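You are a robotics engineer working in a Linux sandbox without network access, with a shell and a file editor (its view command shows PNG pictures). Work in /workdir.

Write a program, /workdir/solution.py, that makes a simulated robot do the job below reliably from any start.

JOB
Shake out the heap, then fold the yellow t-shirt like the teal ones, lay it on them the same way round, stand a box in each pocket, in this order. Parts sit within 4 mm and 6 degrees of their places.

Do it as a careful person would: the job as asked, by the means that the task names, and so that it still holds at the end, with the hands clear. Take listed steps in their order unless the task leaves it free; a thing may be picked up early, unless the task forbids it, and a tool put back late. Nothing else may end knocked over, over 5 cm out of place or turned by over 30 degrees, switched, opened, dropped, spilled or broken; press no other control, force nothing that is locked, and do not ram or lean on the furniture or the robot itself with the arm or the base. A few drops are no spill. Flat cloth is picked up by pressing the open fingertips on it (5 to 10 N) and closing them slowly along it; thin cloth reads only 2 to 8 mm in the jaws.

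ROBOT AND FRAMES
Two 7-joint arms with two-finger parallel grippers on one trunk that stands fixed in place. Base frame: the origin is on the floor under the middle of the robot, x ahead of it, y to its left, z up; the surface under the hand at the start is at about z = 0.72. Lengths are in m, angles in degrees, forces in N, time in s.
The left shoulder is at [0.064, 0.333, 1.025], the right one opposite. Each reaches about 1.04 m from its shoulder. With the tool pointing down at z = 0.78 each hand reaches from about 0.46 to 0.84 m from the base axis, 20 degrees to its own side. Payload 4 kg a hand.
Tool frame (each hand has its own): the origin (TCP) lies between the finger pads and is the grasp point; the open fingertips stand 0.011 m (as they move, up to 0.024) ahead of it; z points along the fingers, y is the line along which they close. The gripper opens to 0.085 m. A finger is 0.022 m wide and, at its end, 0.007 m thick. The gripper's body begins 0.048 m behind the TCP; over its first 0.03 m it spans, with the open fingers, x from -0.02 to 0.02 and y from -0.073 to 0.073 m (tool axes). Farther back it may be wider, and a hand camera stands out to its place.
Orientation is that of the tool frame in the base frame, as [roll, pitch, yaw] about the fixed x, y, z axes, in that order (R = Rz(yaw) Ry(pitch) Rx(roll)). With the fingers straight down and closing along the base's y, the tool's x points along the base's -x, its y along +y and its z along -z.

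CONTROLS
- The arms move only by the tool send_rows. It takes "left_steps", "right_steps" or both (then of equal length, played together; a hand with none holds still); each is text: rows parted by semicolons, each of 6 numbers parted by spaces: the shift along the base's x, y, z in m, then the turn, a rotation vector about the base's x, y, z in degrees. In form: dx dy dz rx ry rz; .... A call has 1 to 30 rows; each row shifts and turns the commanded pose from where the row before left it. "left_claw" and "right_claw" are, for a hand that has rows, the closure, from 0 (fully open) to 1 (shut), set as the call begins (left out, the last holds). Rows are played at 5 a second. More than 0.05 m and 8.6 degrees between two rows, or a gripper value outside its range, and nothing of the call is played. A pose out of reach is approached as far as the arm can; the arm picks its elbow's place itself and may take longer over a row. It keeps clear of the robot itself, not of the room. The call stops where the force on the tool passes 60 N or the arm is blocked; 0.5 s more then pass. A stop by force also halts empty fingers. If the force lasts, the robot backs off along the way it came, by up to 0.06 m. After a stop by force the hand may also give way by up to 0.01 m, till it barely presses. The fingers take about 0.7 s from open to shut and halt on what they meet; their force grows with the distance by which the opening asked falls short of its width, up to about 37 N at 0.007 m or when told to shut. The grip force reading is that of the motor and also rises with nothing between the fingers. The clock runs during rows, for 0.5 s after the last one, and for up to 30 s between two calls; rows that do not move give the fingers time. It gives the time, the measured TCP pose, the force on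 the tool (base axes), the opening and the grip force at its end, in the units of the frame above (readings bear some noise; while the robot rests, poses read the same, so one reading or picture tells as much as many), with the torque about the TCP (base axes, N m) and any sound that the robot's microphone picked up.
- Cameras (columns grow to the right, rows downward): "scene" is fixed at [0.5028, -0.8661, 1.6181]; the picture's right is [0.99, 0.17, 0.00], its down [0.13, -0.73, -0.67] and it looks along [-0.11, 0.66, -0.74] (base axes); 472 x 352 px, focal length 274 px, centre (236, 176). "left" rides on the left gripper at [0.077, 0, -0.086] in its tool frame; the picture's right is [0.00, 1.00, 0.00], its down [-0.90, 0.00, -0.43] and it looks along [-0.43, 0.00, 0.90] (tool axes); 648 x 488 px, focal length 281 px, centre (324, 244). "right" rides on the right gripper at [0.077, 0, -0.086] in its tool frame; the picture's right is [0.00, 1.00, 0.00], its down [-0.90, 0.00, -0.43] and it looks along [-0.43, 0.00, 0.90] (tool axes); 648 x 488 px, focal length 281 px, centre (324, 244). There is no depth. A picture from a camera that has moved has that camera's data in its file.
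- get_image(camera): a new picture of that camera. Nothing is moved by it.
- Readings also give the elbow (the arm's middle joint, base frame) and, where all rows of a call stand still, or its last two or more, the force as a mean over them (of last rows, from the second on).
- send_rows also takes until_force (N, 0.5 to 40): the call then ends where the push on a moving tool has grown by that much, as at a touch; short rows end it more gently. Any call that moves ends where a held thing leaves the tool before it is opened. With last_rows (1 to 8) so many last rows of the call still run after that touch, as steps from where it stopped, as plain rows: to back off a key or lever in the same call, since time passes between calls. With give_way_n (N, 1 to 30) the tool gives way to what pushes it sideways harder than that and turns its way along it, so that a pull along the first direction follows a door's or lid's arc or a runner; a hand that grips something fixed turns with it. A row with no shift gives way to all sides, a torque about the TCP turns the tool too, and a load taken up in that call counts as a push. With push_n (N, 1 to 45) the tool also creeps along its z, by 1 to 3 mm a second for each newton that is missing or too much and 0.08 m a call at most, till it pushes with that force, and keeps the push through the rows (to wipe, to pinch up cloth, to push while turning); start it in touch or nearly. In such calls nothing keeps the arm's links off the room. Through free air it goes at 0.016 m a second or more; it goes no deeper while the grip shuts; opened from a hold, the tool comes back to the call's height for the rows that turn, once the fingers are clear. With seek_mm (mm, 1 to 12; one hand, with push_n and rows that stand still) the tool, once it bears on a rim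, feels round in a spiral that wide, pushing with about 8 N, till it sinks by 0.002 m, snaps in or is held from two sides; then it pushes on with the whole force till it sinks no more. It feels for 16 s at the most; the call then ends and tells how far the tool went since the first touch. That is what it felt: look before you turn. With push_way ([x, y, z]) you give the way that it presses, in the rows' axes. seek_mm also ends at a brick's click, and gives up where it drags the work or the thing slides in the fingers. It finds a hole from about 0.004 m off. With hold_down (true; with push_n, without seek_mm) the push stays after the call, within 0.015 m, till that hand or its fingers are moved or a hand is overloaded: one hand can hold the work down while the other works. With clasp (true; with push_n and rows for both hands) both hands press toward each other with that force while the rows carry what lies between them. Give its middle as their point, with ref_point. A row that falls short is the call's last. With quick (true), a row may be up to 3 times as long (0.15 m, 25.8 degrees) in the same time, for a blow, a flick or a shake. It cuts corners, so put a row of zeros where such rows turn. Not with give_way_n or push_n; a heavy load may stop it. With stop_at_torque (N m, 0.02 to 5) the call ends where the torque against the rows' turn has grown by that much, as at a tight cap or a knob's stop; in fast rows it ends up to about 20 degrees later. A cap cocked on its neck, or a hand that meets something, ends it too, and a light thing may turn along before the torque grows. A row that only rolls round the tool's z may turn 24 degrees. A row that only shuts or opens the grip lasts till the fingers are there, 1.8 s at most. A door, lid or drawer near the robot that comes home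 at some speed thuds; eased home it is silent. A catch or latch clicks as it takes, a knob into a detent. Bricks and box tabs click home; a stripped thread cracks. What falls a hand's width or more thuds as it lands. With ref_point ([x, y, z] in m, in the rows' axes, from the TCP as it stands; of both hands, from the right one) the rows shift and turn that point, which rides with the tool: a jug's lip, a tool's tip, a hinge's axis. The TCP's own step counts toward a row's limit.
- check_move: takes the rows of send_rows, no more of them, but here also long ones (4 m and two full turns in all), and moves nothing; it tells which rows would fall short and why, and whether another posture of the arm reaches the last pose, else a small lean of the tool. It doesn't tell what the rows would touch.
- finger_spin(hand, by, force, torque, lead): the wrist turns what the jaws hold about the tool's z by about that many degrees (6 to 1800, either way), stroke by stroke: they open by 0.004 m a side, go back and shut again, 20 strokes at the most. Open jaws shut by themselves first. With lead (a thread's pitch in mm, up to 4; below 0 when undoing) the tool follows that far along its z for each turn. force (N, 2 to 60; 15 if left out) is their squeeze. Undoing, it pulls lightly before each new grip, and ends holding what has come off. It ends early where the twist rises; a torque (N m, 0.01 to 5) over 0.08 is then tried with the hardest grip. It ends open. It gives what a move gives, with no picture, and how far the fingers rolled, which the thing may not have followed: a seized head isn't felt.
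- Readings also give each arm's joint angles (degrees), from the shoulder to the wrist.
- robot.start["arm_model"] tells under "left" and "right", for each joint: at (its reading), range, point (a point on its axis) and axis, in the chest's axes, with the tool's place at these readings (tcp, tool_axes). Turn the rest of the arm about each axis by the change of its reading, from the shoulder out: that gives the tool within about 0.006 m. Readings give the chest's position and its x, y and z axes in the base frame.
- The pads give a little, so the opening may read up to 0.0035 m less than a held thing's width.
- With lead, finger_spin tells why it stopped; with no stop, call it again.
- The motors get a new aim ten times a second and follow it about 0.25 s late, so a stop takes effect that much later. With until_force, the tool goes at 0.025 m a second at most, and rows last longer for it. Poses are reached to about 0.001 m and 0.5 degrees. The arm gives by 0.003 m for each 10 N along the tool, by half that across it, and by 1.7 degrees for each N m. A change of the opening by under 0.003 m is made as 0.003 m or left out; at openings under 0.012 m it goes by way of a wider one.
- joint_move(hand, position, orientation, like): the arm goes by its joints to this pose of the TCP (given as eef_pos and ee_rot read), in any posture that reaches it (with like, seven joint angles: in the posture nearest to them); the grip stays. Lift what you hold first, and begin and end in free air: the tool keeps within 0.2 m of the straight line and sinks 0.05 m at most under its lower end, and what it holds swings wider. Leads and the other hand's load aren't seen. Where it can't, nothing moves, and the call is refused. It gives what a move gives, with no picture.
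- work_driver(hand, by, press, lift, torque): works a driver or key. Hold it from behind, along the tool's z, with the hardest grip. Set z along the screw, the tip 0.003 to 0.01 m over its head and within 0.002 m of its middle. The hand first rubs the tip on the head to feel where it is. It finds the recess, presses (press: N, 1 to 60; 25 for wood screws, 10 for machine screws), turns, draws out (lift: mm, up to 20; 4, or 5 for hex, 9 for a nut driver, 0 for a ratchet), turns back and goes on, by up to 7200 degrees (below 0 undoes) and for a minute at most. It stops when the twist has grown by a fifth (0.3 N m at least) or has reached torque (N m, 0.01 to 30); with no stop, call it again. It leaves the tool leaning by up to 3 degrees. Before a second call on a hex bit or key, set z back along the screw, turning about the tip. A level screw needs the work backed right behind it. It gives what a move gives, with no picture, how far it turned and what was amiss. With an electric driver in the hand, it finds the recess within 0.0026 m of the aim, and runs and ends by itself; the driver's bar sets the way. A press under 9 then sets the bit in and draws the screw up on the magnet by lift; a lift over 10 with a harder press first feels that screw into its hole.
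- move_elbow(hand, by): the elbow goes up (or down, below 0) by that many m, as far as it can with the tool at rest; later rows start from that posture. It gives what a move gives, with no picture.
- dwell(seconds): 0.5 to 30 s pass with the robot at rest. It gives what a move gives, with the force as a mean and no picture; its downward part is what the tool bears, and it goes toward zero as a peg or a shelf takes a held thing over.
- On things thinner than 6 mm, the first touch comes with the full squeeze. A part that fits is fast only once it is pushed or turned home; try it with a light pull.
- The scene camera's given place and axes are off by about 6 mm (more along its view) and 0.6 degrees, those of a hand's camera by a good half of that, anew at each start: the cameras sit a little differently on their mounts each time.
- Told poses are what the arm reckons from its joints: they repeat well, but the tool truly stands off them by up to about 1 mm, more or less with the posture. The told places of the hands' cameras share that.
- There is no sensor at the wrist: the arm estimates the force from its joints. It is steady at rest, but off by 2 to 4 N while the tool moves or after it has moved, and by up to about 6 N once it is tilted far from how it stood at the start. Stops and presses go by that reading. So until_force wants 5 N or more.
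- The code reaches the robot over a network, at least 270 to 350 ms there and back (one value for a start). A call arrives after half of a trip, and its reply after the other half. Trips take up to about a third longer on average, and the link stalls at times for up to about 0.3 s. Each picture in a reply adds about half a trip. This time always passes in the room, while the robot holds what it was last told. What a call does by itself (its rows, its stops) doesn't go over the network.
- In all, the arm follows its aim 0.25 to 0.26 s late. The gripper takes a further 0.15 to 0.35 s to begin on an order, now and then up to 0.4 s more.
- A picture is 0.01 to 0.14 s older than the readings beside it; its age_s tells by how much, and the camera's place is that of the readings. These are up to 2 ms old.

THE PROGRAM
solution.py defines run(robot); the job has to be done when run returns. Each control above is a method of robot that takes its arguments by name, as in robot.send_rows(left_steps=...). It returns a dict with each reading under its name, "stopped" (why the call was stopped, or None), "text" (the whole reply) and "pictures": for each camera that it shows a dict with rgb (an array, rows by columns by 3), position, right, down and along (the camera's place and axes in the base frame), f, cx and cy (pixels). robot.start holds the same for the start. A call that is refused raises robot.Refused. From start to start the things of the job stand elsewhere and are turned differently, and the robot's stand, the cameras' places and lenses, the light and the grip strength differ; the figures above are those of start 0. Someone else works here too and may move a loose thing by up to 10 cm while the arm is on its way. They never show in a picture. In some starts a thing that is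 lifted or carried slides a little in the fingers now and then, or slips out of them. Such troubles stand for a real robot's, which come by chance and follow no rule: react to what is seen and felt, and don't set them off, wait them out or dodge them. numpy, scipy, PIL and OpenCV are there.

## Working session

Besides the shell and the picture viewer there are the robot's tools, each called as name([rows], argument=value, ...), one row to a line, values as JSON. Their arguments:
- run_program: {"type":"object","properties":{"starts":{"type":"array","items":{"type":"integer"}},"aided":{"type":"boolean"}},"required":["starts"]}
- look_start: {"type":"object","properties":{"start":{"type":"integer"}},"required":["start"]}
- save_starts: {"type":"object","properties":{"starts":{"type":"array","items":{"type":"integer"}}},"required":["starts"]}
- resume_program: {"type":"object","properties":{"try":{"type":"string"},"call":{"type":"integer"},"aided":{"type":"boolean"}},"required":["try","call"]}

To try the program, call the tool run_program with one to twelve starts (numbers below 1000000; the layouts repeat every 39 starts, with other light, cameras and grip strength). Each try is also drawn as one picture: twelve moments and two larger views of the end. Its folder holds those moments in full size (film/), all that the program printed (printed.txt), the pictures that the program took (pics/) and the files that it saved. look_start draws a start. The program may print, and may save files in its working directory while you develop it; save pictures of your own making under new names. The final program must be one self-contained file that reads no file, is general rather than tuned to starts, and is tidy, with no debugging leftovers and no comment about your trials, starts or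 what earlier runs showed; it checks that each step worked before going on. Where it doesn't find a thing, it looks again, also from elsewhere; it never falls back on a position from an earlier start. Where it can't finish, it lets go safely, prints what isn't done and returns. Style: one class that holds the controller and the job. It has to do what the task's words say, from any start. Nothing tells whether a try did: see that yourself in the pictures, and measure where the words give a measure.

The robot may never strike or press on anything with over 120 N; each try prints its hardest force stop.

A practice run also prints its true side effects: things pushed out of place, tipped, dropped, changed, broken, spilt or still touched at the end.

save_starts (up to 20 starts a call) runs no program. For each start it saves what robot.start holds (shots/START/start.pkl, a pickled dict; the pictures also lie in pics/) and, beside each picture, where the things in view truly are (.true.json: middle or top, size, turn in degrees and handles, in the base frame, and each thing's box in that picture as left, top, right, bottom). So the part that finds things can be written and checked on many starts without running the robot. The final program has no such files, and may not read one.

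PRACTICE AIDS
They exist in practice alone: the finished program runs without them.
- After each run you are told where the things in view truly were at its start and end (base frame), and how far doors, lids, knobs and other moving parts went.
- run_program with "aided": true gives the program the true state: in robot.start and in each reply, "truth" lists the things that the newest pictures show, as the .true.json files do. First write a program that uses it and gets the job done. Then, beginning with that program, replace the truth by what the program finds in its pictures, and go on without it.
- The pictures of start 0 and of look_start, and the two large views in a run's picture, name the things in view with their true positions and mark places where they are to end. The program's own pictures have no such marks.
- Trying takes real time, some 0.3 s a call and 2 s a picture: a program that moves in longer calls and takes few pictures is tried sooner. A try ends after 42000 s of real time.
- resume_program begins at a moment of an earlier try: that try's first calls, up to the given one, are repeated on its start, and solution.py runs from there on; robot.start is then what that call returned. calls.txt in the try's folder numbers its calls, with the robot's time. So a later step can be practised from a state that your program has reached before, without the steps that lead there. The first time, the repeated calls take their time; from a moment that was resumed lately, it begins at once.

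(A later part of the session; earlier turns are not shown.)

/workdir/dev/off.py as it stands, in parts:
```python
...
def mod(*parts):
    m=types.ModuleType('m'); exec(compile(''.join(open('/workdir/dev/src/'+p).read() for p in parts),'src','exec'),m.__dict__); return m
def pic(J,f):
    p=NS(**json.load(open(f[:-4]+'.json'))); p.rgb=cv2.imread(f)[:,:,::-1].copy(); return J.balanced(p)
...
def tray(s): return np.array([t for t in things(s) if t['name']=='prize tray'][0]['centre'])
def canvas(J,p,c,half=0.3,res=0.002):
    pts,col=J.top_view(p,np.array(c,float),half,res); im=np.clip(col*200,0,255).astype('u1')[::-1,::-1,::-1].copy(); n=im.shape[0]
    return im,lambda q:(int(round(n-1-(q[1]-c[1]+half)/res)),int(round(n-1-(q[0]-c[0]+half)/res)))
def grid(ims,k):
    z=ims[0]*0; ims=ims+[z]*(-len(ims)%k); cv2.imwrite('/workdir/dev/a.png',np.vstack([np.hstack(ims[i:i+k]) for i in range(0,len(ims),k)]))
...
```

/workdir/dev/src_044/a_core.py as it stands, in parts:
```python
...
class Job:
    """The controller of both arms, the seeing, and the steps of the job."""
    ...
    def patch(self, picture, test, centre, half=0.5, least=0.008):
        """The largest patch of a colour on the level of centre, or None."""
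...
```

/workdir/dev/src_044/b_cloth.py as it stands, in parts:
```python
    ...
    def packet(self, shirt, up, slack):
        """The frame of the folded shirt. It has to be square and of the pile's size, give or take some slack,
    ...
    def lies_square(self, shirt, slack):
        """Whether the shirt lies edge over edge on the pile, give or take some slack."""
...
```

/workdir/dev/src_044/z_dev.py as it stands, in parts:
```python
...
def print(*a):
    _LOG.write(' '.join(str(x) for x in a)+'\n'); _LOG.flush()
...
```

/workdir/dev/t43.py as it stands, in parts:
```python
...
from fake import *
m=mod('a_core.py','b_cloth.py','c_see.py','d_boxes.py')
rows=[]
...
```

run_program(starts=[601,604,607,610,613,616,619,622,625,628,631,634])

```text
start 601: the program ran to its end; ended at 617 s after 296 calls; force stops 0; side effects: none; picture: runs/044_start601/film.png
truly, at the start (base frame, m): yellow t-shirt middle [0.799, 0.473, 0.752], its own corners (two of the hem, then the upper outer ends) [[0.809, 0.394, 0.721], [0.796, 0.466, 0.721], [0.893, 0.53, 0.721], [0.726, 0.413, 0.721]], the middle of its top edge [0.815, 0.559, 0.725], 20% lying open; wafer cube box middle [0.366, -0.525, 0.755], turned 176.0 degrees; wafer cube box middle [0.46, -0.485, 0.757], turned 178.0 degrees; wafer cube box middle [0.539, -0.585, 0.756], turned 27.0 degrees; wafer cube box middle [0.622, -0.525, 0.757], turned -92.0 degrees; wafer cube box middle [0.688, -0.525, 0.757], turned -90.0 degrees; near empty carton flap middle [0.879, -0.235, 1.004], turned to 212.0 degrees (shut 0.0, open 190.0); cubes board middle [0.55, -0.525, 0.723], turned -90.0 degrees; prize tray middle [0.56, -0.33, 0.733], turned -90.0 degrees; folded teal t-shirt middle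 [0.617, -0.328, 0.755], turned -90.0 degrees; folded teal t-shirt middle [0.62, -0.332, 0.734], turned -90.0 degrees
truly, at the end (base frame, m): yellow t-shirt middle [0.608, -0.337, 0.778], its own corners (two of the hem, then the upper outer ends) [[0.723, -0.282, 0.781], [0.702, -0.372, 0.774], [0.607, -0.353, 0.778], [0.543, -0.271, 0.777]], the middle of its top edge [0.714, -0.338, 0.772], 28% lying open; wafer cube box middle [0.398, -0.25, 0.755], turned 91.0 degrees; wafer cube box middle [0.456, -0.29, 0.755], turned -89.0 degrees; wafer cube box middle [0.398, -0.33, 0.755], turned 90.0 degrees; wafer cube box middle [0.456, -0.37, 0.755], turned -90.0 degrees; wafer cube box middle [0.397, -0.41, 0.755], turned -90.0 degrees; barcode reader power key middle [0.43, 0.512, 0.763], slid to -0.0 (shut 0.0, open 0.002); barcode reader clear key middle [0.416, 0.488, 0.763], slid to -0.0 (shut 0.0, open 0.002); barcode reader middle [0.44, 0.49, 0.742], turned -30.0 degrees; folded teal t-shirt middle [0.618, -0.329, 0.755], turned -90.0 degrees; orange wafer pack middle [0.452, 0.688, 0.752], turned 3.0 degrees; prize tray middle [0.561, -0.33, 0.733], turned -90.0 degrees; folded teal t-shirt middle [0.621, -0.332, 0.734], turned -90.0 degrees; near empty carton flap middle [0.879, -0.235, 1.004], turned to 212.0 degrees (shut 0.0, open 190.0); chocolate wafer pack middle [0.45, 0.69, 0.731], turned -2.0 degrees; strawberry wafer pack middle [0.62, 0.635, 0.731], turned -86.0 degrees
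truly, parts that move: near empty carton flap turns from 0 (shut) to 190 (open) degrees: 212 at the start, 212 to 212 on the way, 212 at the end; barcode reader clear key slides from 0 (shut) to 2 (open) mm: -0 at the start, -0 to -0 on the way, -0 at the end; barcode reader power key slides from 0 (shut) to 2 (open) mm: -0 at the start, -0 to -0 on the way, -0 at the end; cardboard liner flap turns from 0 (shut) to 93 (open) degrees: 93 at the start, 93 to 93 on the way, 93 at the end; left full carton flap turns from 0 (shut) to 190 (open) degrees: 243 at the start, 243 to 243 on the way, 243 at the end
done

start 604: the program ran to its end; ended at 641 s after 296 calls; force stops 0; side effects: none; picture: runs/044_start604/film.png
truly, at the start (base frame, m): yellow t-shirt middle [0.749, 0.586, 0.752], its own corners (two of the hem, then the upper outer ends) [[0.766, 0.509, 0.721], [0.747, 0.579, 0.721], [0.84, 0.65, 0.721], [0.681, 0.521, 0.721]], the middle of its top edge [0.76, 0.673, 0.725], 21% lying open; wafer cube box middle [0.369, -0.439, 0.757], turned -1.0 degrees; wafer cube box middle [0.458, -0.437, 0.757], turned -91.0 degrees; wafer cube box middle [0.524, -0.438, 0.757], turned -89.0 degrees; wafer cube box middle [0.582, -0.415, 0.757], turned -82.0 degrees; wafer cube box middle [0.64, -0.483, 0.757], turned -93.0 degrees; folded teal t-shirt middle [0.567, -0.228, 0.755], turned -90.0 degrees; prize tray middle [0.51, -0.23, 0.733], turned -90.0 degrees; folded teal t-shirt middle [0.57, -0.232, 0.734], turned -90.0 degrees; cubes board middle [0.518, -0.438, 0.723], turned -91.0 degrees; near empty carton flap middle [0.829, -0.135, 1.004], turned to 212.0 degrees (shut 0.0, open 190.0)
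truly, at the end (base frame, m): yellow t-shirt middle [0.552, -0.231, 0.779], its own corners (two of the hem, then the upper outer ends) [[0.665, -0.189, 0.781], [0.658, -0.262, 0.781], [0.547, -0.279, 0.774], [0.519, -0.152, 0.775]], the middle of its top edge [0.645, -0.232, 0.779], 25% lying open; wafer cube box middle [0.348, -0.15, 0.755], turned -90.0 degrees; wafer cube box middle [0.404, -0.19, 0.755], turned -90.0 degrees; wafer cube box middle [0.348, -0.23, 0.755], turned -90.0 degrees; wafer cube box middle [0.405, -0.269, 0.755], turned -90.0 degrees; wafer cube box middle [0.347, -0.309, 0.755], turned -90.0 degrees; barcode reader power key middle [0.38, 0.612, 0.763], slid to -0.0 (shut 0.0, open 0.002); barcode reader clear key middle [0.366, 0.588, 0.763], slid to -0.0 (shut 0.0, open 0.002); near empty carton flap middle [0.829, -0.135, 1.004], turned to 212.0 degrees (shut 0.0, open 190.0); barcode reader middle [0.39, 0.59, 0.742], turned -30.0 degrees; folded teal t-shirt middle [0.568, -0.229, 0.755], turned -90.0 degrees; folded teal t-shirt middle [0.571, -0.232, 0.734], turned -90.0 degrees; prize tray middle [0.511, -0.23, 0.733], turned -90.0 degrees; orange wafer pack middle [0.402, 0.788, 0.752], turned 3.0 degrees; chocolate wafer pack middle [0.4, 0.79, 0.731], turned -2.0 degrees; strawberry wafer pack middle [0.57, 0.735, 0.731], turned -86.0 degrees
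truly, parts that move: near empty carton flap turns from 0 (shut) to 190 (open) degrees: 212 at the start, 212 to 212 on the way, 212 at the end; barcode reader power key slides from 0 (shut) to 2 (open) mm: -0 at the start, -0 to -0 on the way, -0 at the end; barcode reader clear key slides from 0 (shut) to 2 (open) mm: -0 at the start, -0 to -0 on the way, -0 at the end; cardboard liner flap turns from 0 (shut) to 93 (open) degrees: 93 at the start, 93 to 93 on the way, 93 at the end
done

start 607: the program ran to its end; ended at 665 s after 309 calls; force stops 0; side effects: none; picture: runs/044_start607/film.png
truly, at the start (base frame, m): yellow t-shirt middle [0.81, 0.563, 0.752], its own corners (two of the hem, then the upper outer ends) [[0.815, 0.483, 0.721], [0.807, 0.556, 0.721], [0.908, 0.613, 0.721], [0.733, 0.507, 0.721]], the middle of its top edge [0.832, 0.647, 0.725], 21% lying open; wafer cube box middle [0.385, -0.445, 0.757], turned -15.0 degrees; wafer cube box middle [0.639, -0.436, 0.757], turned -177.0 degrees; wafer cube box middle [0.519, -0.456, 0.757], turned -47.0 degrees; wafer cube box middle [0.407, -0.521, 0.757], turned 142.0 degrees; wafer cube box middle [0.709, -0.522, 0.757], turned 12.0 degrees; cubes board middle [0.55, -0.475, 0.723], turned -90.0 degrees; prize tray middle [0.56, -0.28, 0.733], turned -90.0 degrees; folded teal t-shirt middle [0.617, -0.278, 0.755], turned -90.0 degrees; folded teal t-shirt middle [0.62, -0.282, 0.734], turned -90.0 degrees; strawberry wafer multipack middle [0.901, -0.506, 0.977], turned 87.0 degrees
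truly, at the end (base frame, m): yellow t-shirt middle [0.611, -0.274, 0.779], its own corners (two of the hem, then the upper outer ends) [[0.694, -0.205, 0.782], [0.709, -0.286, 0.79], [0.605, -0.325, 0.775], [0.601, -0.227, 0.774]], the middle of its top edge [0.708, -0.282, 0.785], 25% lying open; wafer cube box middle [0.398, -0.201, 0.755], turned 91.0 degrees; wafer cube box middle [0.455, -0.32, 0.755], turned 90.0 degrees; wafer cube box middle [0.398, -0.28, 0.755], turned -90.0 degrees; wafer cube box middle [0.454, -0.241, 0.755], turned 90.0 degrees; wafer cube box middle [0.397, -0.36, 0.755], turned 90.0 degrees; barcode reader power key middle [0.43, 0.562, 0.763], slid to -0.0 (shut 0.0, open 0.002); barcode reader clear key middle [0.416, 0.538, 0.763], slid to -0.0 (shut 0.0, open 0.002); barcode reader middle [0.44, 0.54, 0.742], turned -30.0 degrees; folded teal t-shirt middle [0.618, -0.278, 0.755], turned -90.0 degrees; prize tray middle [0.561, -0.28, 0.733], turned -90.0 degrees; folded teal t-shirt middle [0.621, -0.282, 0.734], turned -90.0 degrees; near empty carton flap middle [0.879, -0.185, 1.004], turned to 212.0 degrees (shut 0.0, open 190.0); orange wafer pack middle [0.452, 0.738, 0.752], turned 3.0 degrees; chocolate wafer pack middle [0.45, 0.74, 0.731], turned -2.0 degrees; cubes board middle [0.55, -0.475, 0.723], turned -90.0 degrees
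truly, parts that move: near empty carton flap turns from 0 (shut) to 190 (open) degrees: 212 at the start, 212 to 212 on the way, 212 at the end; barcode reader clear key slides from 0 (shut) to 2 (open) mm: -0 at the start, -0 to -0 on the way, -0 at the end; barcode reader power key slides from 0 (shut) to 2 (open) mm: -0 at the start, -0 to -0 on the way, -0 at the end; cardboard liner flap turns from 0 (shut) to 93 (open) degrees: 93 at the start, 93 to 93 on the way, 93 at the end; left full carton flap turns from 0 (shut) to 190 (open) degrees: 243 at the start, 243 to 243 on the way, 243 at the end
done

start 610: the program ran to its end; ended at 629 s after 297 calls; force stops 0; side effects: none; picture: runs/044_start610/film.png
truly, at the start (base frame, m): yellow t-shirt middle [0.751, 0.5, 0.752], its own corners (two of the hem, then the upper outer ends) [[0.741, 0.422, 0.721], [0.746, 0.494, 0.721], [0.856, 0.531, 0.721], [0.665, 0.46, 0.721]], the middle of its top edge [0.788, 0.579, 0.725], 21% lying open; wafer cube box middle [0.353, -0.501, 0.757], turned -39.0 degrees; wafer cube box middle [0.42, -0.57, 0.757], turned 135.0 degrees; wafer cube box middle [0.654, -0.52, 0.757], turned 174.0 degrees; wafer cube box middle [0.559, -0.535, 0.757], turned -96.0 degrees; wafer cube box middle [0.63, -0.585, 0.757], turned 77.0 degrees; left full carton flap middle [0.584, -0.855, 1.122], turned to 243.0 degrees (shut 0.0, open 190.0); cubes board middle [0.487, -0.531, 0.723], turned -94.0 degrees; strawberry wafer multipack middle [0.851, -0.556, 0.977], turned 87.0 degrees; folded teal t-shirt middle [0.567, -0.328, 0.755], turned -90.0 degrees; pandan wafer multipack middle [0.851, -0.559, 0.889], turned 87.0 degrees; prize tray middle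 [0.51, -0.33, 0.733], turned -90.0 degrees; folded teal t-shirt middle [0.57, -0.332, 0.734], turned -90.0 degrees; pandan wafer multipack middle [0.838, -0.771, 0.889], turned 87.0 degrees; strawberry wafer multipack middle [0.917, -0.558, 0.977], turned 87.0 degrees
truly, at the end (base frame, m): yellow t-shirt middle [0.559, -0.33, 0.778], its own corners (two of the hem, then the upper outer ends) [[0.666, -0.269, 0.775], [0.648, -0.355, 0.786], [0.542, -0.389, 0.781], [0.55, -0.259, 0.776]], the middle of its top edge [0.665, -0.347, 0.773], 27% lying open; wafer cube box middle [0.347, -0.251, 0.755], turned -91.0 degrees; wafer cube box middle [0.405, -0.291, 0.755], turned 90.0 degrees; wafer cube box middle [0.347, -0.409, 0.755], turned 90.0 degrees; wafer cube box middle [0.347, -0.33, 0.755], turned -90.0 degrees; wafer cube box middle [0.404, -0.37, 0.755], turned 91.0 degrees; barcode reader power key middle [0.38, 0.512, 0.763], slid to -0.0 (shut 0.0, open 0.002); barcode reader clear key middle [0.366, 0.488, 0.763], slid to -0.0 (shut 0.0, open 0.002); near empty carton flap middle [0.829, -0.235, 1.004], turned to 212.0 degrees (shut 0.0, open 190.0); barcode reader middle [0.39, 0.49, 0.742], turned -30.0 degrees; folded teal t-shirt middle [0.568, -0.329, 0.755], turned -90.0 degrees; orange wafer pack middle [0.402, 0.688, 0.752], turned 3.0 degrees; folded teal t-shirt middle [0.571, -0.332, 0.734], turned -90.0 degrees; prize tray middle [0.511, -0.33, 0.733], turned -90.0 degrees; chocolate wafer pack middle [0.4, 0.69, 0.731], turned -2.0 degrees; strawberry wafer pack middle [0.57, 0.635, 0.731], turned -86.0 degrees
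truly, parts that move: left full carton flap turns from 0 (shut) to 190 (open) degrees: 243 at the start, 243 to 243 on the way, 243 at the end; near empty carton flap turns from 0 (shut) to 190 (open) degrees: 212 at the start, 212 to 212 on the way, 212 at the end; barcode reader clear key slides from 0 (shut) to 2 (open) mm: -0 at the start, -0 to -0 on the way, -0 at the end; barcode reader power key slides from 0 (shut) to 2 (open) mm: -0 at the start, -0 to -0 on the way, -0 at the end; cardboard liner flap turns from 0 (shut) to 93 (open) degrees: 93 at the start, 93 to 93 on the way, 93 at the end
done

start 613: the program ran to its end; ended at 657 s after 299 calls; force stops 0; side effects: none; picture: runs/044_start613/film.png
truly, at the start (base frame, m): yellow t-shirt middle [0.766, 0.524, 0.752], its own corners (two of the hem, then the upper outer ends) [[0.8, 0.452, 0.721], [0.766, 0.517, 0.721], [0.84, 0.606, 0.721], [0.715, 0.445, 0.721]], the middle of its top edge [0.757, 0.611, 0.725], 21% lying open; wafer cube box middle [0.374, -0.475, 0.757], turned -92.0 degrees; wafer cube box middle [0.44, -0.507, 0.757], turned 176.0 degrees; wafer cube box middle [0.506, -0.475, 0.757], turned -88.0 degrees; wafer cube box middle [0.651, -0.449, 0.757], turned -121.0 degrees; wafer cube box middle [0.663, -0.516, 0.757], turned 3.0 degrees; left full carton flap middle [0.584, -0.805, 1.122], turned to 243.0 degrees (shut 0.0, open 190.0); cubes board middle [0.5, -0.475, 0.723], turned -90.0 degrees; near empty carton flap middle [0.829, -0.185, 1.004], turned to 212.0 degrees (shut 0.0, open 190.0); pandan wafer multipack middle [0.851, -0.509, 0.889], turned 87.0 degrees; folded teal t-shirt middle [0.567, -0.278, 0.755], turned -90.0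 degrees; pandan wafer multipack middle [0.838, -0.721, 0.889], turned 87.0 degrees; folded teal t-shirt middle [0.57, -0.282, 0.734], turned -90.0 degrees; prize tray middle [0.51, -0.28, 0.733], turned -90.0 degrees; strawberry wafer multipack middle [0.917, -0.508, 0.977], turned 87.0 degrees
truly, at the end (base frame, m): yellow t-shirt middle [0.555, -0.279, 0.779], its own corners (two of the hem, then the upper outer ends) [[0.663, -0.222, 0.776], [0.673, -0.309, 0.789], [0.508, -0.306, 0.775], [0.544, -0.258, 0.77]], the middle of its top edge [0.649, -0.3, 0.782], 26% lying open; wafer cube box middle [0.348, -0.2, 0.755], turned -89.0 degrees; wafer cube box middle [0.404, -0.241, 0.755], turned -90.0 degrees; wafer cube box middle [0.347, -0.28, 0.755], turned -90.0 degrees; wafer cube box middle [0.404, -0.32, 0.755], turned -91.0 degrees; wafer cube box middle [0.346, -0.36, 0.755], turned 90.0 degrees; barcode reader power key middle [0.38, 0.562, 0.763], slid to -0.0 (shut 0.0, open 0.002); barcode reader clear key middle [0.366, 0.538, 0.763], slid to -0.0 (shut 0.0, open 0.002); near empty carton flap middle [0.829, -0.185, 1.004], turned to 212.0 degrees (shut 0.0, open 190.0); barcode reader middle [0.39, 0.54, 0.742], turned -30.0 degrees; folded teal t-shirt middle [0.568, -0.279, 0.755], turned -90.0 degrees; folded teal t-shirt middle [0.571, -0.282, 0.734], turned -90.0 degrees; orange wafer pack middle [0.402, 0.738, 0.752], turned 3.0 degrees; prize tray middle [0.511, -0.28, 0.733], turned -90.0 degrees; chocolate wafer pack middle [0.4, 0.74, 0.731], turned -2.0 degrees; strawberry wafer pack middle [0.57, 0.685, 0.731], turned -86.0 degrees
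truly, parts that move: left full carton flap turns from 0 (shut) to 190 (open) degrees: 243 at the start, 243 to 243 on the way, 243 at the end; near empty carton flap turns from 0 (shut) to 190 (open) degrees: 212 at the start, 212 to 212 on the way, 212 at the end; barcode reader power key slides from 0 (shut) to 2 (open) mm: -0 at the start, -0 to -0 on the way, -0 at the end; barcode reader clear key slides from 0 (shut) to 2 (open) mm: -0 at the start, -0 to -0 on the way, -0 at the end; cardboard liner flap turns from 0 (shut) to 93 (open) degrees: 93 at the start, 93 to 93 on the way, 93 at the end
done

start 616: the program ran to its end; ended at 768 s after 332 calls; force stops 0; side effects: none; picture: runs/044_start616/film.png
truly, at the start (base frame, m): yellow t-shirt middle [0.692, 0.436, 0.752], its own corners (two of the hem, then the upper outer ends) [[0.703, 0.357, 0.721], [0.689, 0.429, 0.721], [0.785, 0.494, 0.721], [0.62, 0.374, 0.721]], the middle of its top edge [0.707, 0.522, 0.725], 20% lying open; wafer cube box middle [0.561, -0.554, 0.757], turned -103.0 degrees; wafer cube box middle [0.345, -0.546, 0.757], turned 21.0 degrees; wafer cube box middle [0.237, -0.558, 0.757], turned -6.0 degrees; wafer cube box middle [0.416, -0.621, 0.757], turned 19.0 degrees; wafer cube box middle [0.573, -0.622, 0.757], turned 166.0 degrees; near empty carton flap middle [0.729, -0.285, 1.004], turned to 212.0 degrees (shut 0.0, open 190.0); cubes board middle [0.405, -0.578, 0.723], turned -91.0 degrees; prize tray middle [0.41, -0.38, 0.733], turned -90.0 degrees; folded teal t-shirt middle [0.467, -0.378, 0.755], turned -90.0 degrees; folded teal t-shirt middle [0.47, -0.382, 0.734], turned -90.0 degrees; pandan wafer multipack middle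 [0.751, -0.609, 0.889], turned 87.0 degrees
truly, at the end (base frame, m): yellow t-shirt middle [0.456, -0.378, 0.78], its own corners (two of the hem, then the upper outer ends) [[0.533, -0.353, 0.782], [0.52, -0.414, 0.777], [0.448, -0.43, 0.779], [0.457, -0.373, 0.77]], the middle of its top edge [0.539, -0.385, 0.767], 26% lying open; wafer cube box middle [0.247, -0.459, 0.755], turned 91.0 degrees; wafer cube box middle [0.248, -0.3, 0.755], turned 90.0 degrees; wafer cube box middle [0.304, -0.34, 0.755], turned -91.0 degrees; wafer cube box middle [0.303, -0.421, 0.755], turned 90.0 degrees; wafer cube box middle [0.248, -0.38, 0.755], turned 89.0 degrees; near empty carton flap middle [0.729, -0.285, 1.004], turned to 212.0 degrees (shut 0.0, open 190.0); folded teal t-shirt middle [0.467, -0.379, 0.755], turned -90.0 degrees; barcode reader power key middle [0.28, 0.462, 0.763], slid to -0.0 (shut 0.0, open 0.002); barcode reader clear key middle [0.266, 0.438, 0.763], slid to -0.0 (shut 0.0, open 0.002); barcode reader middle [0.29, 0.44, 0.742], turned -30.0 degrees; folded teal t-shirt middle [0.471, -0.382, 0.734], turned -90.0 degrees; strawberry wafer pack middle [0.47, 0.585, 0.731], turned -86.0 degrees; orange wafer pack middle [0.302, 0.638, 0.752], turned 3.0 degrees; prize tray middle [0.41, -0.38, 0.733], turned -90.0 degrees; chocolate wafer pack middle [0.3, 0.64, 0.731], turned -2.0 degrees
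truly, parts that move: near empty carton flap turns from 0 (shut) to 190 (open) degrees: 212 at the start, 212 to 212 on the way, 212 at the end; barcode reader power key slides from 0 (shut) to 2 (open) mm: -0 at the start, -0 to -0 on the way, -0 at the end; barcode reader clear key slides from 0 (shut) to 2 (open) mm: -0 at the start, -0 to -0 on the way, -0 at the end; cardboard liner flap turns from 0 (shut) to 93 (open) degrees: 93 at the start, 93 to 93 on the way, 93 at the end; left full carton flap turns from 0 (shut) to 190 (open) degrees: 243 at the start, 243 to 243 on the way, 243 at the end
done

start 619: the program ran to its end; ended at 861 s after 406 calls; force stops 0; side effects: none; picture: runs/044_start619/film.png
truly, at the start (base frame, m): yellow t-shirt middle [0.762, 0.557, 0.752], its own corners (two of the hem, then the upper outer ends) [[0.77, 0.478, 0.721], [0.759, 0.55, 0.721], [0.858, 0.612, 0.721], [0.688, 0.498, 0.721]], the middle of its top edge [0.78, 0.643, 0.725], 21% lying open; wafer cube box middle [0.382, -0.525, 0.737], turned 20.0 degrees; wafer cube box middle [0.44, -0.425, 0.757], turned -90.0 degrees; wafer cube box middle [0.49, -0.459, 0.757], turned 95.0 degrees; wafer cube box middle [0.572, -0.425, 0.757], turned -92.0 degrees; wafer cube box middle [0.678, -0.408, 0.756], turned -41.0 degrees; prize tray middle [0.51, -0.23, 0.733], turned -90.0 degrees; folded teal t-shirt middle [0.567, -0.228, 0.755], turned -90.0 degrees; cubes board middle [0.5, -0.425, 0.723], turned -90.0 degrees; folded teal t-shirt middle [0.57, -0.232, 0.734], turned -90.0 degrees; near empty carton flap middle [0.829, -0.135, 1.004], turned to 212.0 degrees (shut 0.0, open 190.0)
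truly, at the end (base frame, m): yellow t-shirt middle [0.559, -0.236, 0.779], its own corners (two of the hem, then the upper outer ends) [[0.655, -0.176, 0.778], [0.648, -0.263, 0.778], [0.568, -0.298, 0.776], [0.552, -0.216, 0.77]], the middle of its top edge [0.654, -0.235, 0.776], 26% lying open; wafer cube box middle [0.347, -0.309, 0.755], turned -90.0 degrees; wafer cube box middle [0.348, -0.15, 0.755], turned -91.0 degrees; wafer cube box middle [0.404, -0.191, 0.755], turned 90.0 degrees; wafer cube box middle [0.347, -0.23, 0.755], turned -90.0 degrees; wafer cube box middle [0.404, -0.271, 0.755], turned 90.0 degrees; barcode reader power key middle [0.38, 0.612, 0.763], slid to -0.0 (shut 0.0, open 0.002); barcode reader clear key middle [0.366, 0.588, 0.763], slid to -0.0 (shut 0.0, open 0.002); barcode reader middle [0.39, 0.59, 0.742], turned -30.0 degrees; near empty carton flap middle [0.829, -0.135, 1.004], turned to 212.0 degrees (shut 0.0, open 190.0); folded teal t-shirt middle [0.567, -0.228, 0.755], turned -90.0 degrees; folded teal t-shirt middle [0.57, -0.232, 0.734], turned -90.0 degrees; prize tray middle [0.51, -0.23, 0.733], turned -90.0 degrees; orange wafer pack middle [0.402, 0.788, 0.752], turned 3.0 degrees; chocolate wafer pack middle [0.4, 0.79, 0.731], turned -2.0 degrees; strawberry wafer pack middle [0.57, 0.735, 0.731], turned -86.0 degrees
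truly, parts that move: near empty carton flap turns from 0 (shut) to 190 (open) degrees: 212 at the start, 212 to 212 on the way, 212 at the end; barcode reader power key slides from 0 (shut) to 2 (open) mm: -0 at the start, -0 to -0 on the way, -0 at the end; barcode reader clear key slides from 0 (shut) to 2 (open) mm: -0 at the start, -0 to -0 on the way, -0 at the end; cardboard liner flap turns from 0 (shut) to 93 (open) degrees: 93 at the start, 93 to 93 on the way, 93 at the end
the cloth slipped from the fingers
done

start 622: the program ran to its end; ended at 2189 s after 851 calls; force stops 0; side effects: none; picture: runs/044_start622/film.png
truly, at the start (base frame, m): yellow t-shirt middle [0.666, 0.439, 0.752], its own corners (two of the hem, then the upper outer ends) [[0.673, 0.359, 0.721], [0.663, 0.432, 0.721], [0.763, 0.491, 0.721], [0.59, 0.381, 0.721]], the middle of its top edge [0.686, 0.523, 0.725], 21% lying open; wafer cube box middle [0.262, -0.602, 0.757], turned 44.0 degrees; wafer cube box middle [0.533, -0.543, 0.757], turned 8.0 degrees; wafer cube box middle [0.407, -0.614, 0.757], turned 110.0 degrees; wafer cube box middle [0.346, -0.539, 0.757], turned 171.0 degrees; wafer cube box middle [0.558, -0.605, 0.757], turned 153.0 degrees; strawberry wafer multipack middle [0.751, -0.606, 0.977], turned 87.0 degrees; pandan wafer multipack middle [0.751, -0.609, 0.889], turned 87.0 degrees; cubes board middle [0.4, -0.575, 0.723], turned -90.0 degrees; folded teal t-shirt middle [0.467, -0.378, 0.755], turned -90.0 degrees; left full carton flap middle [0.484, -0.905, 1.122], turned to 243.0 degrees (shut 0.0, open 190.0); folded teal t-shirt middle [0.47, -0.382, 0.734], turned -90.0 degrees; pandan wafer multipack middle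 [0.738, -0.82, 0.889], turned 87.0 degrees; prize tray middle [0.41, -0.38, 0.733], turned -90.0 degrees; near empty carton flap middle [0.729, -0.285, 1.004], turned to 212.0 degrees (shut 0.0, open 190.0); cardboard liner flap middle [0.892, -0.5, 0.94], turned to 93.0 degrees (shut 0.0, open 93.0)
truly, at the end (base frame, m): yellow t-shirt middle [0.455, -0.379, 0.779], its own corners (two of the hem, then the upper outer ends) [[0.541, -0.35, 0.773], [0.517, -0.396, 0.778], [0.477, -0.428, 0.774], [0.479, -0.323, 0.774]], the middle of its top edge [0.551, -0.37, 0.77], 26% lying open; wafer cube box middle [0.305, -0.34, 0.755], turned 90.0 degrees; wafer cube box middle [0.248, -0.38, 0.755], turned 89.0 degrees; wafer cube box middle [0.305, -0.42, 0.755], turned 90.0 degrees; wafer cube box middle [0.248, -0.301, 0.755], turned 90.0 degrees; wafer cube box middle [0.248, -0.459, 0.755], turned 89.0 degrees; near empty carton flap middle [0.729, -0.285, 1.004], turned to 212.0 degrees (shut 0.0, open 190.0); folded teal t-shirt middle [0.468, -0.378, 0.755], turned -90.0 degrees; barcode reader power key middle [0.28, 0.462, 0.763], slid to -0.0 (shut 0.0, open 0.002); barcode reader clear key middle [0.266, 0.438, 0.763], slid to -0.0 (shut 0.0, open 0.002); strawberry wafer pack middle [0.47, 0.585, 0.731], turned -86.0 degrees; barcode reader middle [0.29, 0.44, 0.742], turned -30.0 degrees; folded teal t-shirt middle [0.471, -0.382, 0.734], turned -90.0 degrees; orange wafer pack middle [0.302, 0.638, 0.752], turned 3.0 degrees; prize tray middle [0.411, -0.38, 0.733], turned -90.0 degrees; chocolate wafer pack middle [0.3, 0.64, 0.731], turned -2.0 degrees
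truly, parts that move: left full carton flap turns from 0 (shut) to 190 (open) degrees: 243 at the start, 243 to 243 on the way, 243 at the end; near empty carton flap turns from 0 (shut) to 190 (open) degrees: 212 at the start, 212 to 212 on the way, 212 at the end; cardboard liner flap turns from 0 (shut) to 93 (open) degrees: 93 at the start, 93 to 93 on the way, 93 at the end; barcode reader clear key slides from 0 (shut) to 2 (open) mm: -0 at the start, -0 to -0 on the way, -0 at the end; barcode reader power key slides from 0 (shut) to 2 (open) mm: -0 at the start, -0 to -0 on the way, -0 at the end
the folded shirt is not square
the shirt does not lie square on the pile
the folded shirt is not square
a move was stopped: stopped in row 9 (left hand): the held thing left the tool; the commanded pose is now the measured one
done

start 625: the program ran to its end; ended at 684 s after 309 calls; force stops 0; side effects: none; picture: runs/044_start625/film.png
truly, at the start (base frame, m): yellow t-shirt middle [0.837, 0.527, 0.752], its own corners (two of the hem, then the upper outer ends) [[0.834, 0.447, 0.721], [0.833, 0.52, 0.721], [0.94, 0.567, 0.721], [0.755, 0.479, 0.721]], the middle of its top edge [0.868, 0.608, 0.725], 21% lying open; wafer cube box middle [0.395, -0.475, 0.757], turned 114.0 degrees; wafer cube box middle [0.49, -0.475, 0.757], turned -90.0 degrees; wafer cube box middle [0.555, -0.534, 0.756], turned 115.0 degrees; wafer cube box middle [0.641, -0.491, 0.757], turned 87.0 degrees; wafer cube box middle [0.688, -0.475, 0.757], turned -90.0 degrees; cubes board middle [0.55, -0.475, 0.723], turned -90.0 degrees; prize tray middle [0.56, -0.28, 0.733], turned -90.0 degrees; folded teal t-shirt middle [0.617, -0.278, 0.755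], turned -90.0 degrees; folded teal t-shirt middle [0.62, -0.282, 0.734], turned -90.0 degrees; left full carton flap middle [0.634, -0.805, 1.122], turned to 243.0 degrees (shut 0.0, open 190.0); near empty carton flap middle [0.879, -0.184, 1.004], turned to 212.0 degrees (shut 0.0, open 190.0)
truly, at the end (base frame, m): yellow t-shirt middle [0.601, -0.277, 0.779], its own corners (two of the hem, then the upper outer ends) [[0.714, -0.23, 0.776], [0.694, -0.297, 0.778], [0.611, -0.363, 0.774], [0.558, -0.222, 0.774]], the middle of its top edge [0.684, -0.28, 0.773], 26% lying open; wafer cube box middle [0.398, -0.2, 0.755], turned 90.0 degrees; wafer cube box middle [0.455, -0.24, 0.755], turned -90.0 degrees; wafer cube box middle [0.399, -0.279, 0.755], turned 90.0 degrees; wafer cube box middle [0.454, -0.32, 0.755], turned 90.0 degrees; wafer cube box middle [0.398, -0.36, 0.755], turned -90.0 degrees; barcode reader power key middle [0.43, 0.562, 0.763], slid to -0.0 (shut 0.0, open 0.002); barcode reader clear key middle [0.416, 0.538, 0.763], slid to -0.0 (shut 0.0, open 0.002); barcode reader middle [0.44, 0.54, 0.742], turned -30.0 degrees; folded teal t-shirt middle [0.618, -0.278, 0.755], turned -90.0 degrees; prize tray middle [0.561, -0.28, 0.733], turned -90.0 degrees; folded teal t-shirt middle [0.621, -0.282, 0.734], turned -90.0 degrees; orange wafer pack middle [0.452, 0.738, 0.752], turned 3.0 degrees; near empty carton flap middle [0.879, -0.184, 1.004], turned to 212.0 degrees (shut 0.0, open 190.0); chocolate wafer pack middle [0.45, 0.74, 0.731], turned -2.0 degrees; cubes board middle [0.55, -0.475, 0.723], turned -90.0 degrees
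truly, parts that move: left full carton flap turns from 0 (shut) to 190 (open) degrees: 243 at the start, 243 to 243 on the way, 243 at the end; near empty carton flap turns from 0 (shut) to 190 (open) degrees: 212 at the start, 212 to 212 on the way, 212 at the end; barcode reader clear key slides from 0 (shut) to 2 (open) mm: -0 at the start, -0 to -0 on the way, -0 at the end; barcode reader power key slides from 0 (shut) to 2 (open) mm: -0 at the start, -0 to -0 on the way, -0 at the end; cardboard liner flap turns from 0 (shut) to 93 (open) degrees: 93 at the start, 93 to 93 on the way, 93 at the end
done

start 628: the program ran to its end; ended at 710 s after 321 calls; force stops 0; side effects: none; picture: runs/044_start628/film.png
truly, at the start (base frame, m): yellow t-shirt middle [0.769, 0.583, 0.752], its own corners (two of the hem, then the upper outer ends) [[0.786, 0.506, 0.721], [0.767, 0.576, 0.721], [0.859, 0.648, 0.721], [0.702, 0.517, 0.721]], the middle of its top edge [0.779, 0.67, 0.725], 20% lying open; wafer cube box middle [0.328, -0.479, 0.757], turned 132.0 degrees; wafer cube box middle [0.41, -0.435, 0.757], turned -136.0 degrees; wafer cube box middle [0.504, -0.459, 0.757], turned -12.0 degrees; wafer cube box middle [0.547, -0.402, 0.757], turned -171.0 degrees; wafer cube box middle [0.637, -0.472, 0.757], turned -35.0 degrees; cubes board middle [0.482, -0.43, 0.723], turned -89.0 degrees; folded teal t-shirt middle [0.567, -0.228, 0.755], turned -90.0 degrees; folded teal t-shirt middle [0.57, -0.232, 0.734], turned -90.0 degrees; prize tray middle [0.51, -0.23, 0.733], turned -90.0 degrees; strawberry wafer multipack middle [0.851, -0.456, 0.977], turned 87.0 degrees; pandan wafer multipack middle [0.851, -0.458, 0.889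], turned 87.0 degrees; left full carton flap middle [0.584, -0.755, 1.122], turned to 243.0 degrees (shut 0.0, open 190.0); near empty carton flap middle [0.829, -0.134, 1.004], turned to 212.0 degrees (shut 0.0, open 190.0); strawberry wafer multipack middle [0.917, -0.458, 0.977], turned 87.0 degrees
truly, at the end (base frame, m): yellow t-shirt middle [0.559, -0.229, 0.779], its own corners (two of the hem, then the upper outer ends) [[0.667, -0.199, 0.786], [0.661, -0.258, 0.784], [0.556, -0.255, 0.771], [0.511, -0.135, 0.778]], the middle of its top edge [0.661, -0.221, 0.781], 27% lying open; wafer cube box middle [0.349, -0.15, 0.755], turned 90.0 degrees; wafer cube box middle [0.406, -0.19, 0.755], turned -90.0 degrees; wafer cube box middle [0.405, -0.27, 0.755], turned 90.0 degrees; wafer cube box middle [0.348, -0.229, 0.755], turned -90.0 degrees; wafer cube box middle [0.348, -0.31, 0.755], turned -90.0 degrees; barcode reader power key middle [0.38, 0.612, 0.763], slid to -0.0 (shut 0.0, open 0.002); barcode reader clear key middle [0.366, 0.588, 0.763], slid to -0.0 (shut 0.0, open 0.002); near empty carton flap middle [0.829, -0.134, 1.004], turned to 212.0 degrees (shut 0.0, open 190.0); barcode reader middle [0.39, 0.59, 0.742], turned -30.0 degrees; folded teal t-shirt middle [0.568, -0.228, 0.755], turned -90.0 degrees; folded teal t-shirt middle [0.571, -0.231, 0.734], turned -90.0 degrees; prize tray middle [0.511, -0.23, 0.733], turned -90.0 degrees; orange wafer pack middle [0.402, 0.788, 0.752], turned 3.0 degrees; chocolate wafer pack middle [0.4, 0.79, 0.731], turned -2.0 degrees; strawberry wafer pack middle [0.57, 0.735, 0.731], turned -86.0 degrees
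truly, parts that move: left full carton flap turns from 0 (shut) to 190 (open) degrees: 243 at the start, 243 to 243 on the way, 243 at the end; near empty carton flap turns from 0 (shut) to 190 (open) degrees: 212 at the start, 212 to 212 on the way, 212 at the end; barcode reader power key slides from 0 (shut) to 2 (open) mm: -0 at the start, -0 to -0 on the way, -0 at the end; barcode reader clear key slides from 0 (shut) to 2 (open) mm: -0 at the start, -0 to -0 on the way, -0 at the end; cardboard liner flap turns from 0 (shut) to 93 (open) degrees: 93 at the start, 93 to 93 on the way, 93 at the end
the box is no longer where it was
done

start 631: the program ran to its end; ended at 1408 s after 608 calls; force stops 0; side effects: none; picture: runs/044_start631/film.png
truly, at the start (base frame, m): yellow t-shirt middle [0.708, 0.423, 0.752], its own corners (two of the hem, then the upper outer ends) [[0.705, 0.343, 0.721], [0.704, 0.416, 0.721], [0.811, 0.463, 0.721], [0.626, 0.375, 0.721]], the middle of its top edge [0.739, 0.504, 0.725], 20% lying open; wafer cube box middle [0.27, -0.57, 0.756], turned -13.0 degrees; wafer cube box middle [0.358, -0.609, 0.757], turned 75.0 degrees; wafer cube box middle [0.536, -0.608, 0.757], turned 72.0 degrees; wafer cube box middle [0.44, -0.68, 0.737], turned -170.0 degrees; wafer cube box middle [0.635, -0.583, 0.755], turned 21.0 degrees; prize tray middle [0.46, -0.38, 0.733], turned -90.0 degrees; cubes board middle [0.45, -0.575, 0.723], turned -90.0 degrees; folded teal t-shirt middle [0.517, -0.378, 0.755], turned -90.0 degrees; folded teal t-shirt middle [0.52, -0.382, 0.734], turned -90.0 degrees
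truly, at the end (base frame, m): yellow t-shirt middle [0.509, -0.381, 0.778], its own corners (two of the hem, then the upper outer ends) [[0.61, -0.34, 0.773], [0.618, -0.417, 0.774], [0.499, -0.41, 0.78], [0.482, -0.288, 0.779]], the middle of its top edge [0.608, -0.376, 0.775], 26% lying open; wafer cube box middle [0.298, -0.299, 0.755], turned 90.0 degrees; wafer cube box middle [0.355, -0.341, 0.755], turned 90.0 degrees; wafer cube box middle [0.297, -0.381, 0.755], turned 90.0 degrees; wafer cube box middle [0.297, -0.46, 0.755], turned 89.0 degrees; wafer cube box middle [0.353, -0.419, 0.755], turned 90.0 degrees; near empty carton flap middle [0.779, -0.285, 1.004], turned to 212.0 degrees (shut 0.0, open 190.0); barcode reader power key middle [0.33, 0.462, 0.763], slid to -0.0 (shut 0.0, open 0.002); barcode reader clear key middle [0.316, 0.438, 0.763], slid to -0.0 (shut 0.0, open 0.002); folded teal t-shirt middle [0.517, -0.379, 0.755], turned -90.0 degrees; barcode reader middle [0.34, 0.44, 0.742], turned -30.0 degrees; orange wafer pack middle [0.352, 0.638, 0.752], turned 3.0 degrees; folded teal t-shirt middle [0.52, -0.382, 0.734], turned -91.0 degrees; strawberry wafer pack middle [0.52, 0.585, 0.731], turned -86.0 degrees; chocolate wafer pack middle [0.35, 0.64, 0.731], turned -2.0 degrees; prize tray middle [0.46, -0.38, 0.733], turned -90.0 degrees
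truly, parts that move: near empty carton flap turns from 0 (shut) to 190 (open) degrees: 212 at the start, 212 to 212 on the way, 212 at the end; left full carton flap turns from 0 (shut) to 190 (open) degrees: 243 at the start, 243 to 243 on the way, 243 at the end; barcode reader clear key slides from 0 (shut) to 2 (open) mm: -0 at the start, -0 to -0 on the way, -0 at the end; barcode reader power key slides from 0 (shut) to 2 (open) mm: -0 at the start, -0 to -0 on the way, -0 at the end; cardboard liner flap turns from 0 (shut) to 93 (open) degrees: 93 at the start, 93 to 93 on the way, 93 at the end
the shirt does not lie square on the pile
a move was stopped: stopped in row 8 (right hand): the held thing left the tool; the commanded pose is now the measured one
the box is no longer where it was
done

start 634: the program ran to its end; ended at 814 s after 399 calls; force stops 0; side effects: none; picture: runs/044_start634/film.png
truly, at the start (base frame, m): yellow t-shirt middle [0.809, 0.505, 0.752], its own corners (two of the hem, then the upper outer ends) [[0.804, 0.426, 0.721], [0.805, 0.499, 0.721], [0.913, 0.542, 0.721], [0.726, 0.46, 0.721]], the middle of its top edge [0.842, 0.586, 0.725], 21% lying open; wafer cube box middle [0.386, -0.465, 0.757], turned 10.0 degrees; wafer cube box middle [0.476, -0.496, 0.757], turned 44.0 degrees; wafer cube box middle [0.556, -0.475, 0.757], turned -88.0 degrees; wafer cube box middle [0.626, -0.5, 0.757], turned -83.0 degrees; wafer cube box middle [0.702, -0.576, 0.737], turned 159.0 degrees; prize tray middle [0.56, -0.28, 0.733], turned -90.0 degrees; cubes board middle [0.55, -0.475, 0.723], turned -90.0 degrees; folded teal t-shirt middle [0.617, -0.278, 0.755], turned -90.0 degrees; folded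 teal t-shirt middle [0.62, -0.282, 0.734], turned -90.0 degrees
truly, at the end (base frame, m): yellow t-shirt middle [0.599, -0.285, 0.779], its own corners (two of the hem, then the upper outer ends) [[0.702, -0.229, 0.781], [0.695, -0.316, 0.782], [0.589, -0.317, 0.784], [0.553, -0.196, 0.778]], the middle of its top edge [0.696, -0.278, 0.776], 26% lying open; wafer cube box middle [0.398, -0.201, 0.755], turned 91.0 degrees; wafer cube box middle [0.456, -0.24, 0.755], turned 91.0 degrees; wafer cube box middle [0.455, -0.32, 0.755], turned -90.0 degrees; wafer cube box middle [0.399, -0.28, 0.755], turned -90.0 degrees; wafer cube box middle [0.399, -0.36, 0.755], turned -90.0 degrees; barcode reader power key middle [0.43, 0.562, 0.763], slid to -0.0 (shut 0.0, open 0.002); barcode reader clear key middle [0.416, 0.538, 0.763], slid to -0.0 (shut 0.0, open 0.002); barcode reader middle [0.44, 0.54, 0.742], turned -30.0 degrees; folded teal t-shirt middle [0.618, -0.279, 0.755], turned -90.0 degrees; prize tray middle [0.561, -0.28, 0.733], turned -90.0 degrees; folded teal t-shirt middle [0.621, -0.282, 0.734], turned -90.0 degrees; near empty carton flap middle [0.879, -0.184, 1.004], turned to 212.0 degrees (shut 0.0, open 190.0); orange wafer pack middle [0.452, 0.738, 0.752], turned 3.0 degrees; chocolate wafer pack middle [0.45, 0.74, 0.731], turned -2.0 degrees; cubes board middle [0.55, -0.475, 0.723], turned -90.0 degrees
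truly, parts that move: near empty carton flap turns from 0 (shut) to 190 (open) degrees: 212 at the start, 212 to 212 on the way, 212 at the end; barcode reader clear key slides from 0 (shut) to 2 (open) mm: -0 at the start, -0 to -0 on the way, -0 at the end; barcode reader power key slides from 0 (shut) to 2 (open) mm: -0 at the start, -0 to -0 on the way, -0 at the end; cardboard liner flap turns from 0 (shut) to 93 (open) degrees: 93 at the start, 93 to 93 on the way, 93 at the end; left full carton flap turns from 0 (shut) to 190 (open) degrees: 243 at the start, 243 to 243 on the way, 243 at the end
the box is no longer where it was
done
```

```bash
cd /workdir/dev; cmp ../solution.py final_044.py && cmp ../solution.py ../runs/044_start601/solution.py && echo same file; cat > t45.py <<'E'
from off import *
m=mod('a_core.py','b_cloth.py','c_see.py','d_boxes.py')
J=m.Job.__new__(m.Job); J.note=lambda t:t.startswith('badge') or print('   ',t)
ims=[]
for s in range(601,635,3):
    f=sorted(glob.glob(f'/workdir/runs/044_start{s}/pics/*right.png'),key=lambda f:int(f.split('/')[-1].split('_')[0]))[-1]
    p=pic(J,f); J.pile=tray(s)+[.057,.002,0]; J.pile[2]=m.PILE_TOP; J.collar=m.X
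    sh=J.patch(p,J.is_yellow,J.pile+.013*m.Z,half=.4); print(s)
    try: J.packet(sh,J.collar,.001)
    except Exception as e: print('   ',e)
    J.lies_square(sh,.001)
    im,_=canvas(J,p,J.pile+.013*m.Z,.18,.001); cv2.putText(im,f'{s}',(4,14),0,.5,(0,0,255),1); ims.append(im[:360,:360])
grid(ims,4)
E
python3 t45.py
```

```text
same file
601
    packet [ 0.62  -0.336  0.779] 2 L=0.215 W=0.193 filled=0.93 u=-0.001 d=0.039 room=-0.000 out=0.011
    on pile [-4. -8. -3. 15.] -2.0
604
    packet [ 0.563 -0.232  0.779] 1 L=0.214 W=0.182 filled=0.94 u=-0.004 d=0.035 room=0.013 out=0.006
    on pile [-8. -0. -5.  3.] -1.3
607
    packet [ 0.613 -0.277  0.779] -1 L=0.204 W=0.178 filled=0.95 u=-0.009 d=0.040 room=-0.002 out=0.005
    on pile [-13.  -6.  -3.  -5.] 0.5
610
    packet [ 0.567 -0.328  0.779] -1 L=0.217 W=0.192 filled=0.94 u=-0.014 d=0.045 room=-0.002 out=0.010
    on pile [-3. -2.  1.  3.] 1.3
613
    packet [ 0.561 -0.276  0.779] 3 L=0.208 W=0.180 filled=0.93 u=-0.010 d=0.033 room=0.005 out=0.006
    on pile [-12.  -4.   4.  -5.] -3.4
616
    packet [ 0.465 -0.382  0.779] -3 L=0.219 W=0.190 filled=0.90 u=-0.004 d=0.059 room=-0.015 out=0.013
    on pile [-7.  4. -1.  8.] 3.4
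619
    packet [ 0.57  -0.235  0.779] 2 L=0.208 W=0.186 filled=0.93 u=0.000 d=0.041 room=-0.007 out=0.009
    on pile [ -7. -11.  -4.   7.] -1.9
622
    packet [ 0.453 -0.377  0.779] 2 L=0.221 W=0.186 filled=0.91 u=0.005 d=0.055 room=-0.003 out=0.006
    on pile [-14.  10.   3.   1.] -1.6
625
    packet [ 0.606 -0.276  0.779] 0 L=0.210 W=0.192 filled=0.92 u=-0.005 d=0.040 room=-0.003 out=0.008
    on pile [-18.   4.   5.   1.] 0.0
628
    packet [ 0.574 -0.231  0.779] 1 L=0.214 W=0.187 filled=0.93 u=-0.002 d=0.035 room=0.005 out=0.012
    on pile [  3. -12.  -3.   5.] -1.1
631
    packet [ 0.516 -0.382  0.779] 4 L=0.216 W=0.189 filled=0.91 u=-0.002 d=0.045 room=-0.003 out=0.011
    on pile [-2.  2. -5.  9.] -4.2
634
    packet [ 0.605 -0.291  0.779] 3 L=0.209 W=0.187 filled=0.93 u=-0.001 d=0.031 room=0.011 out=0.009
    on pile [-18.   2.  -9.  11.] -3.4
```

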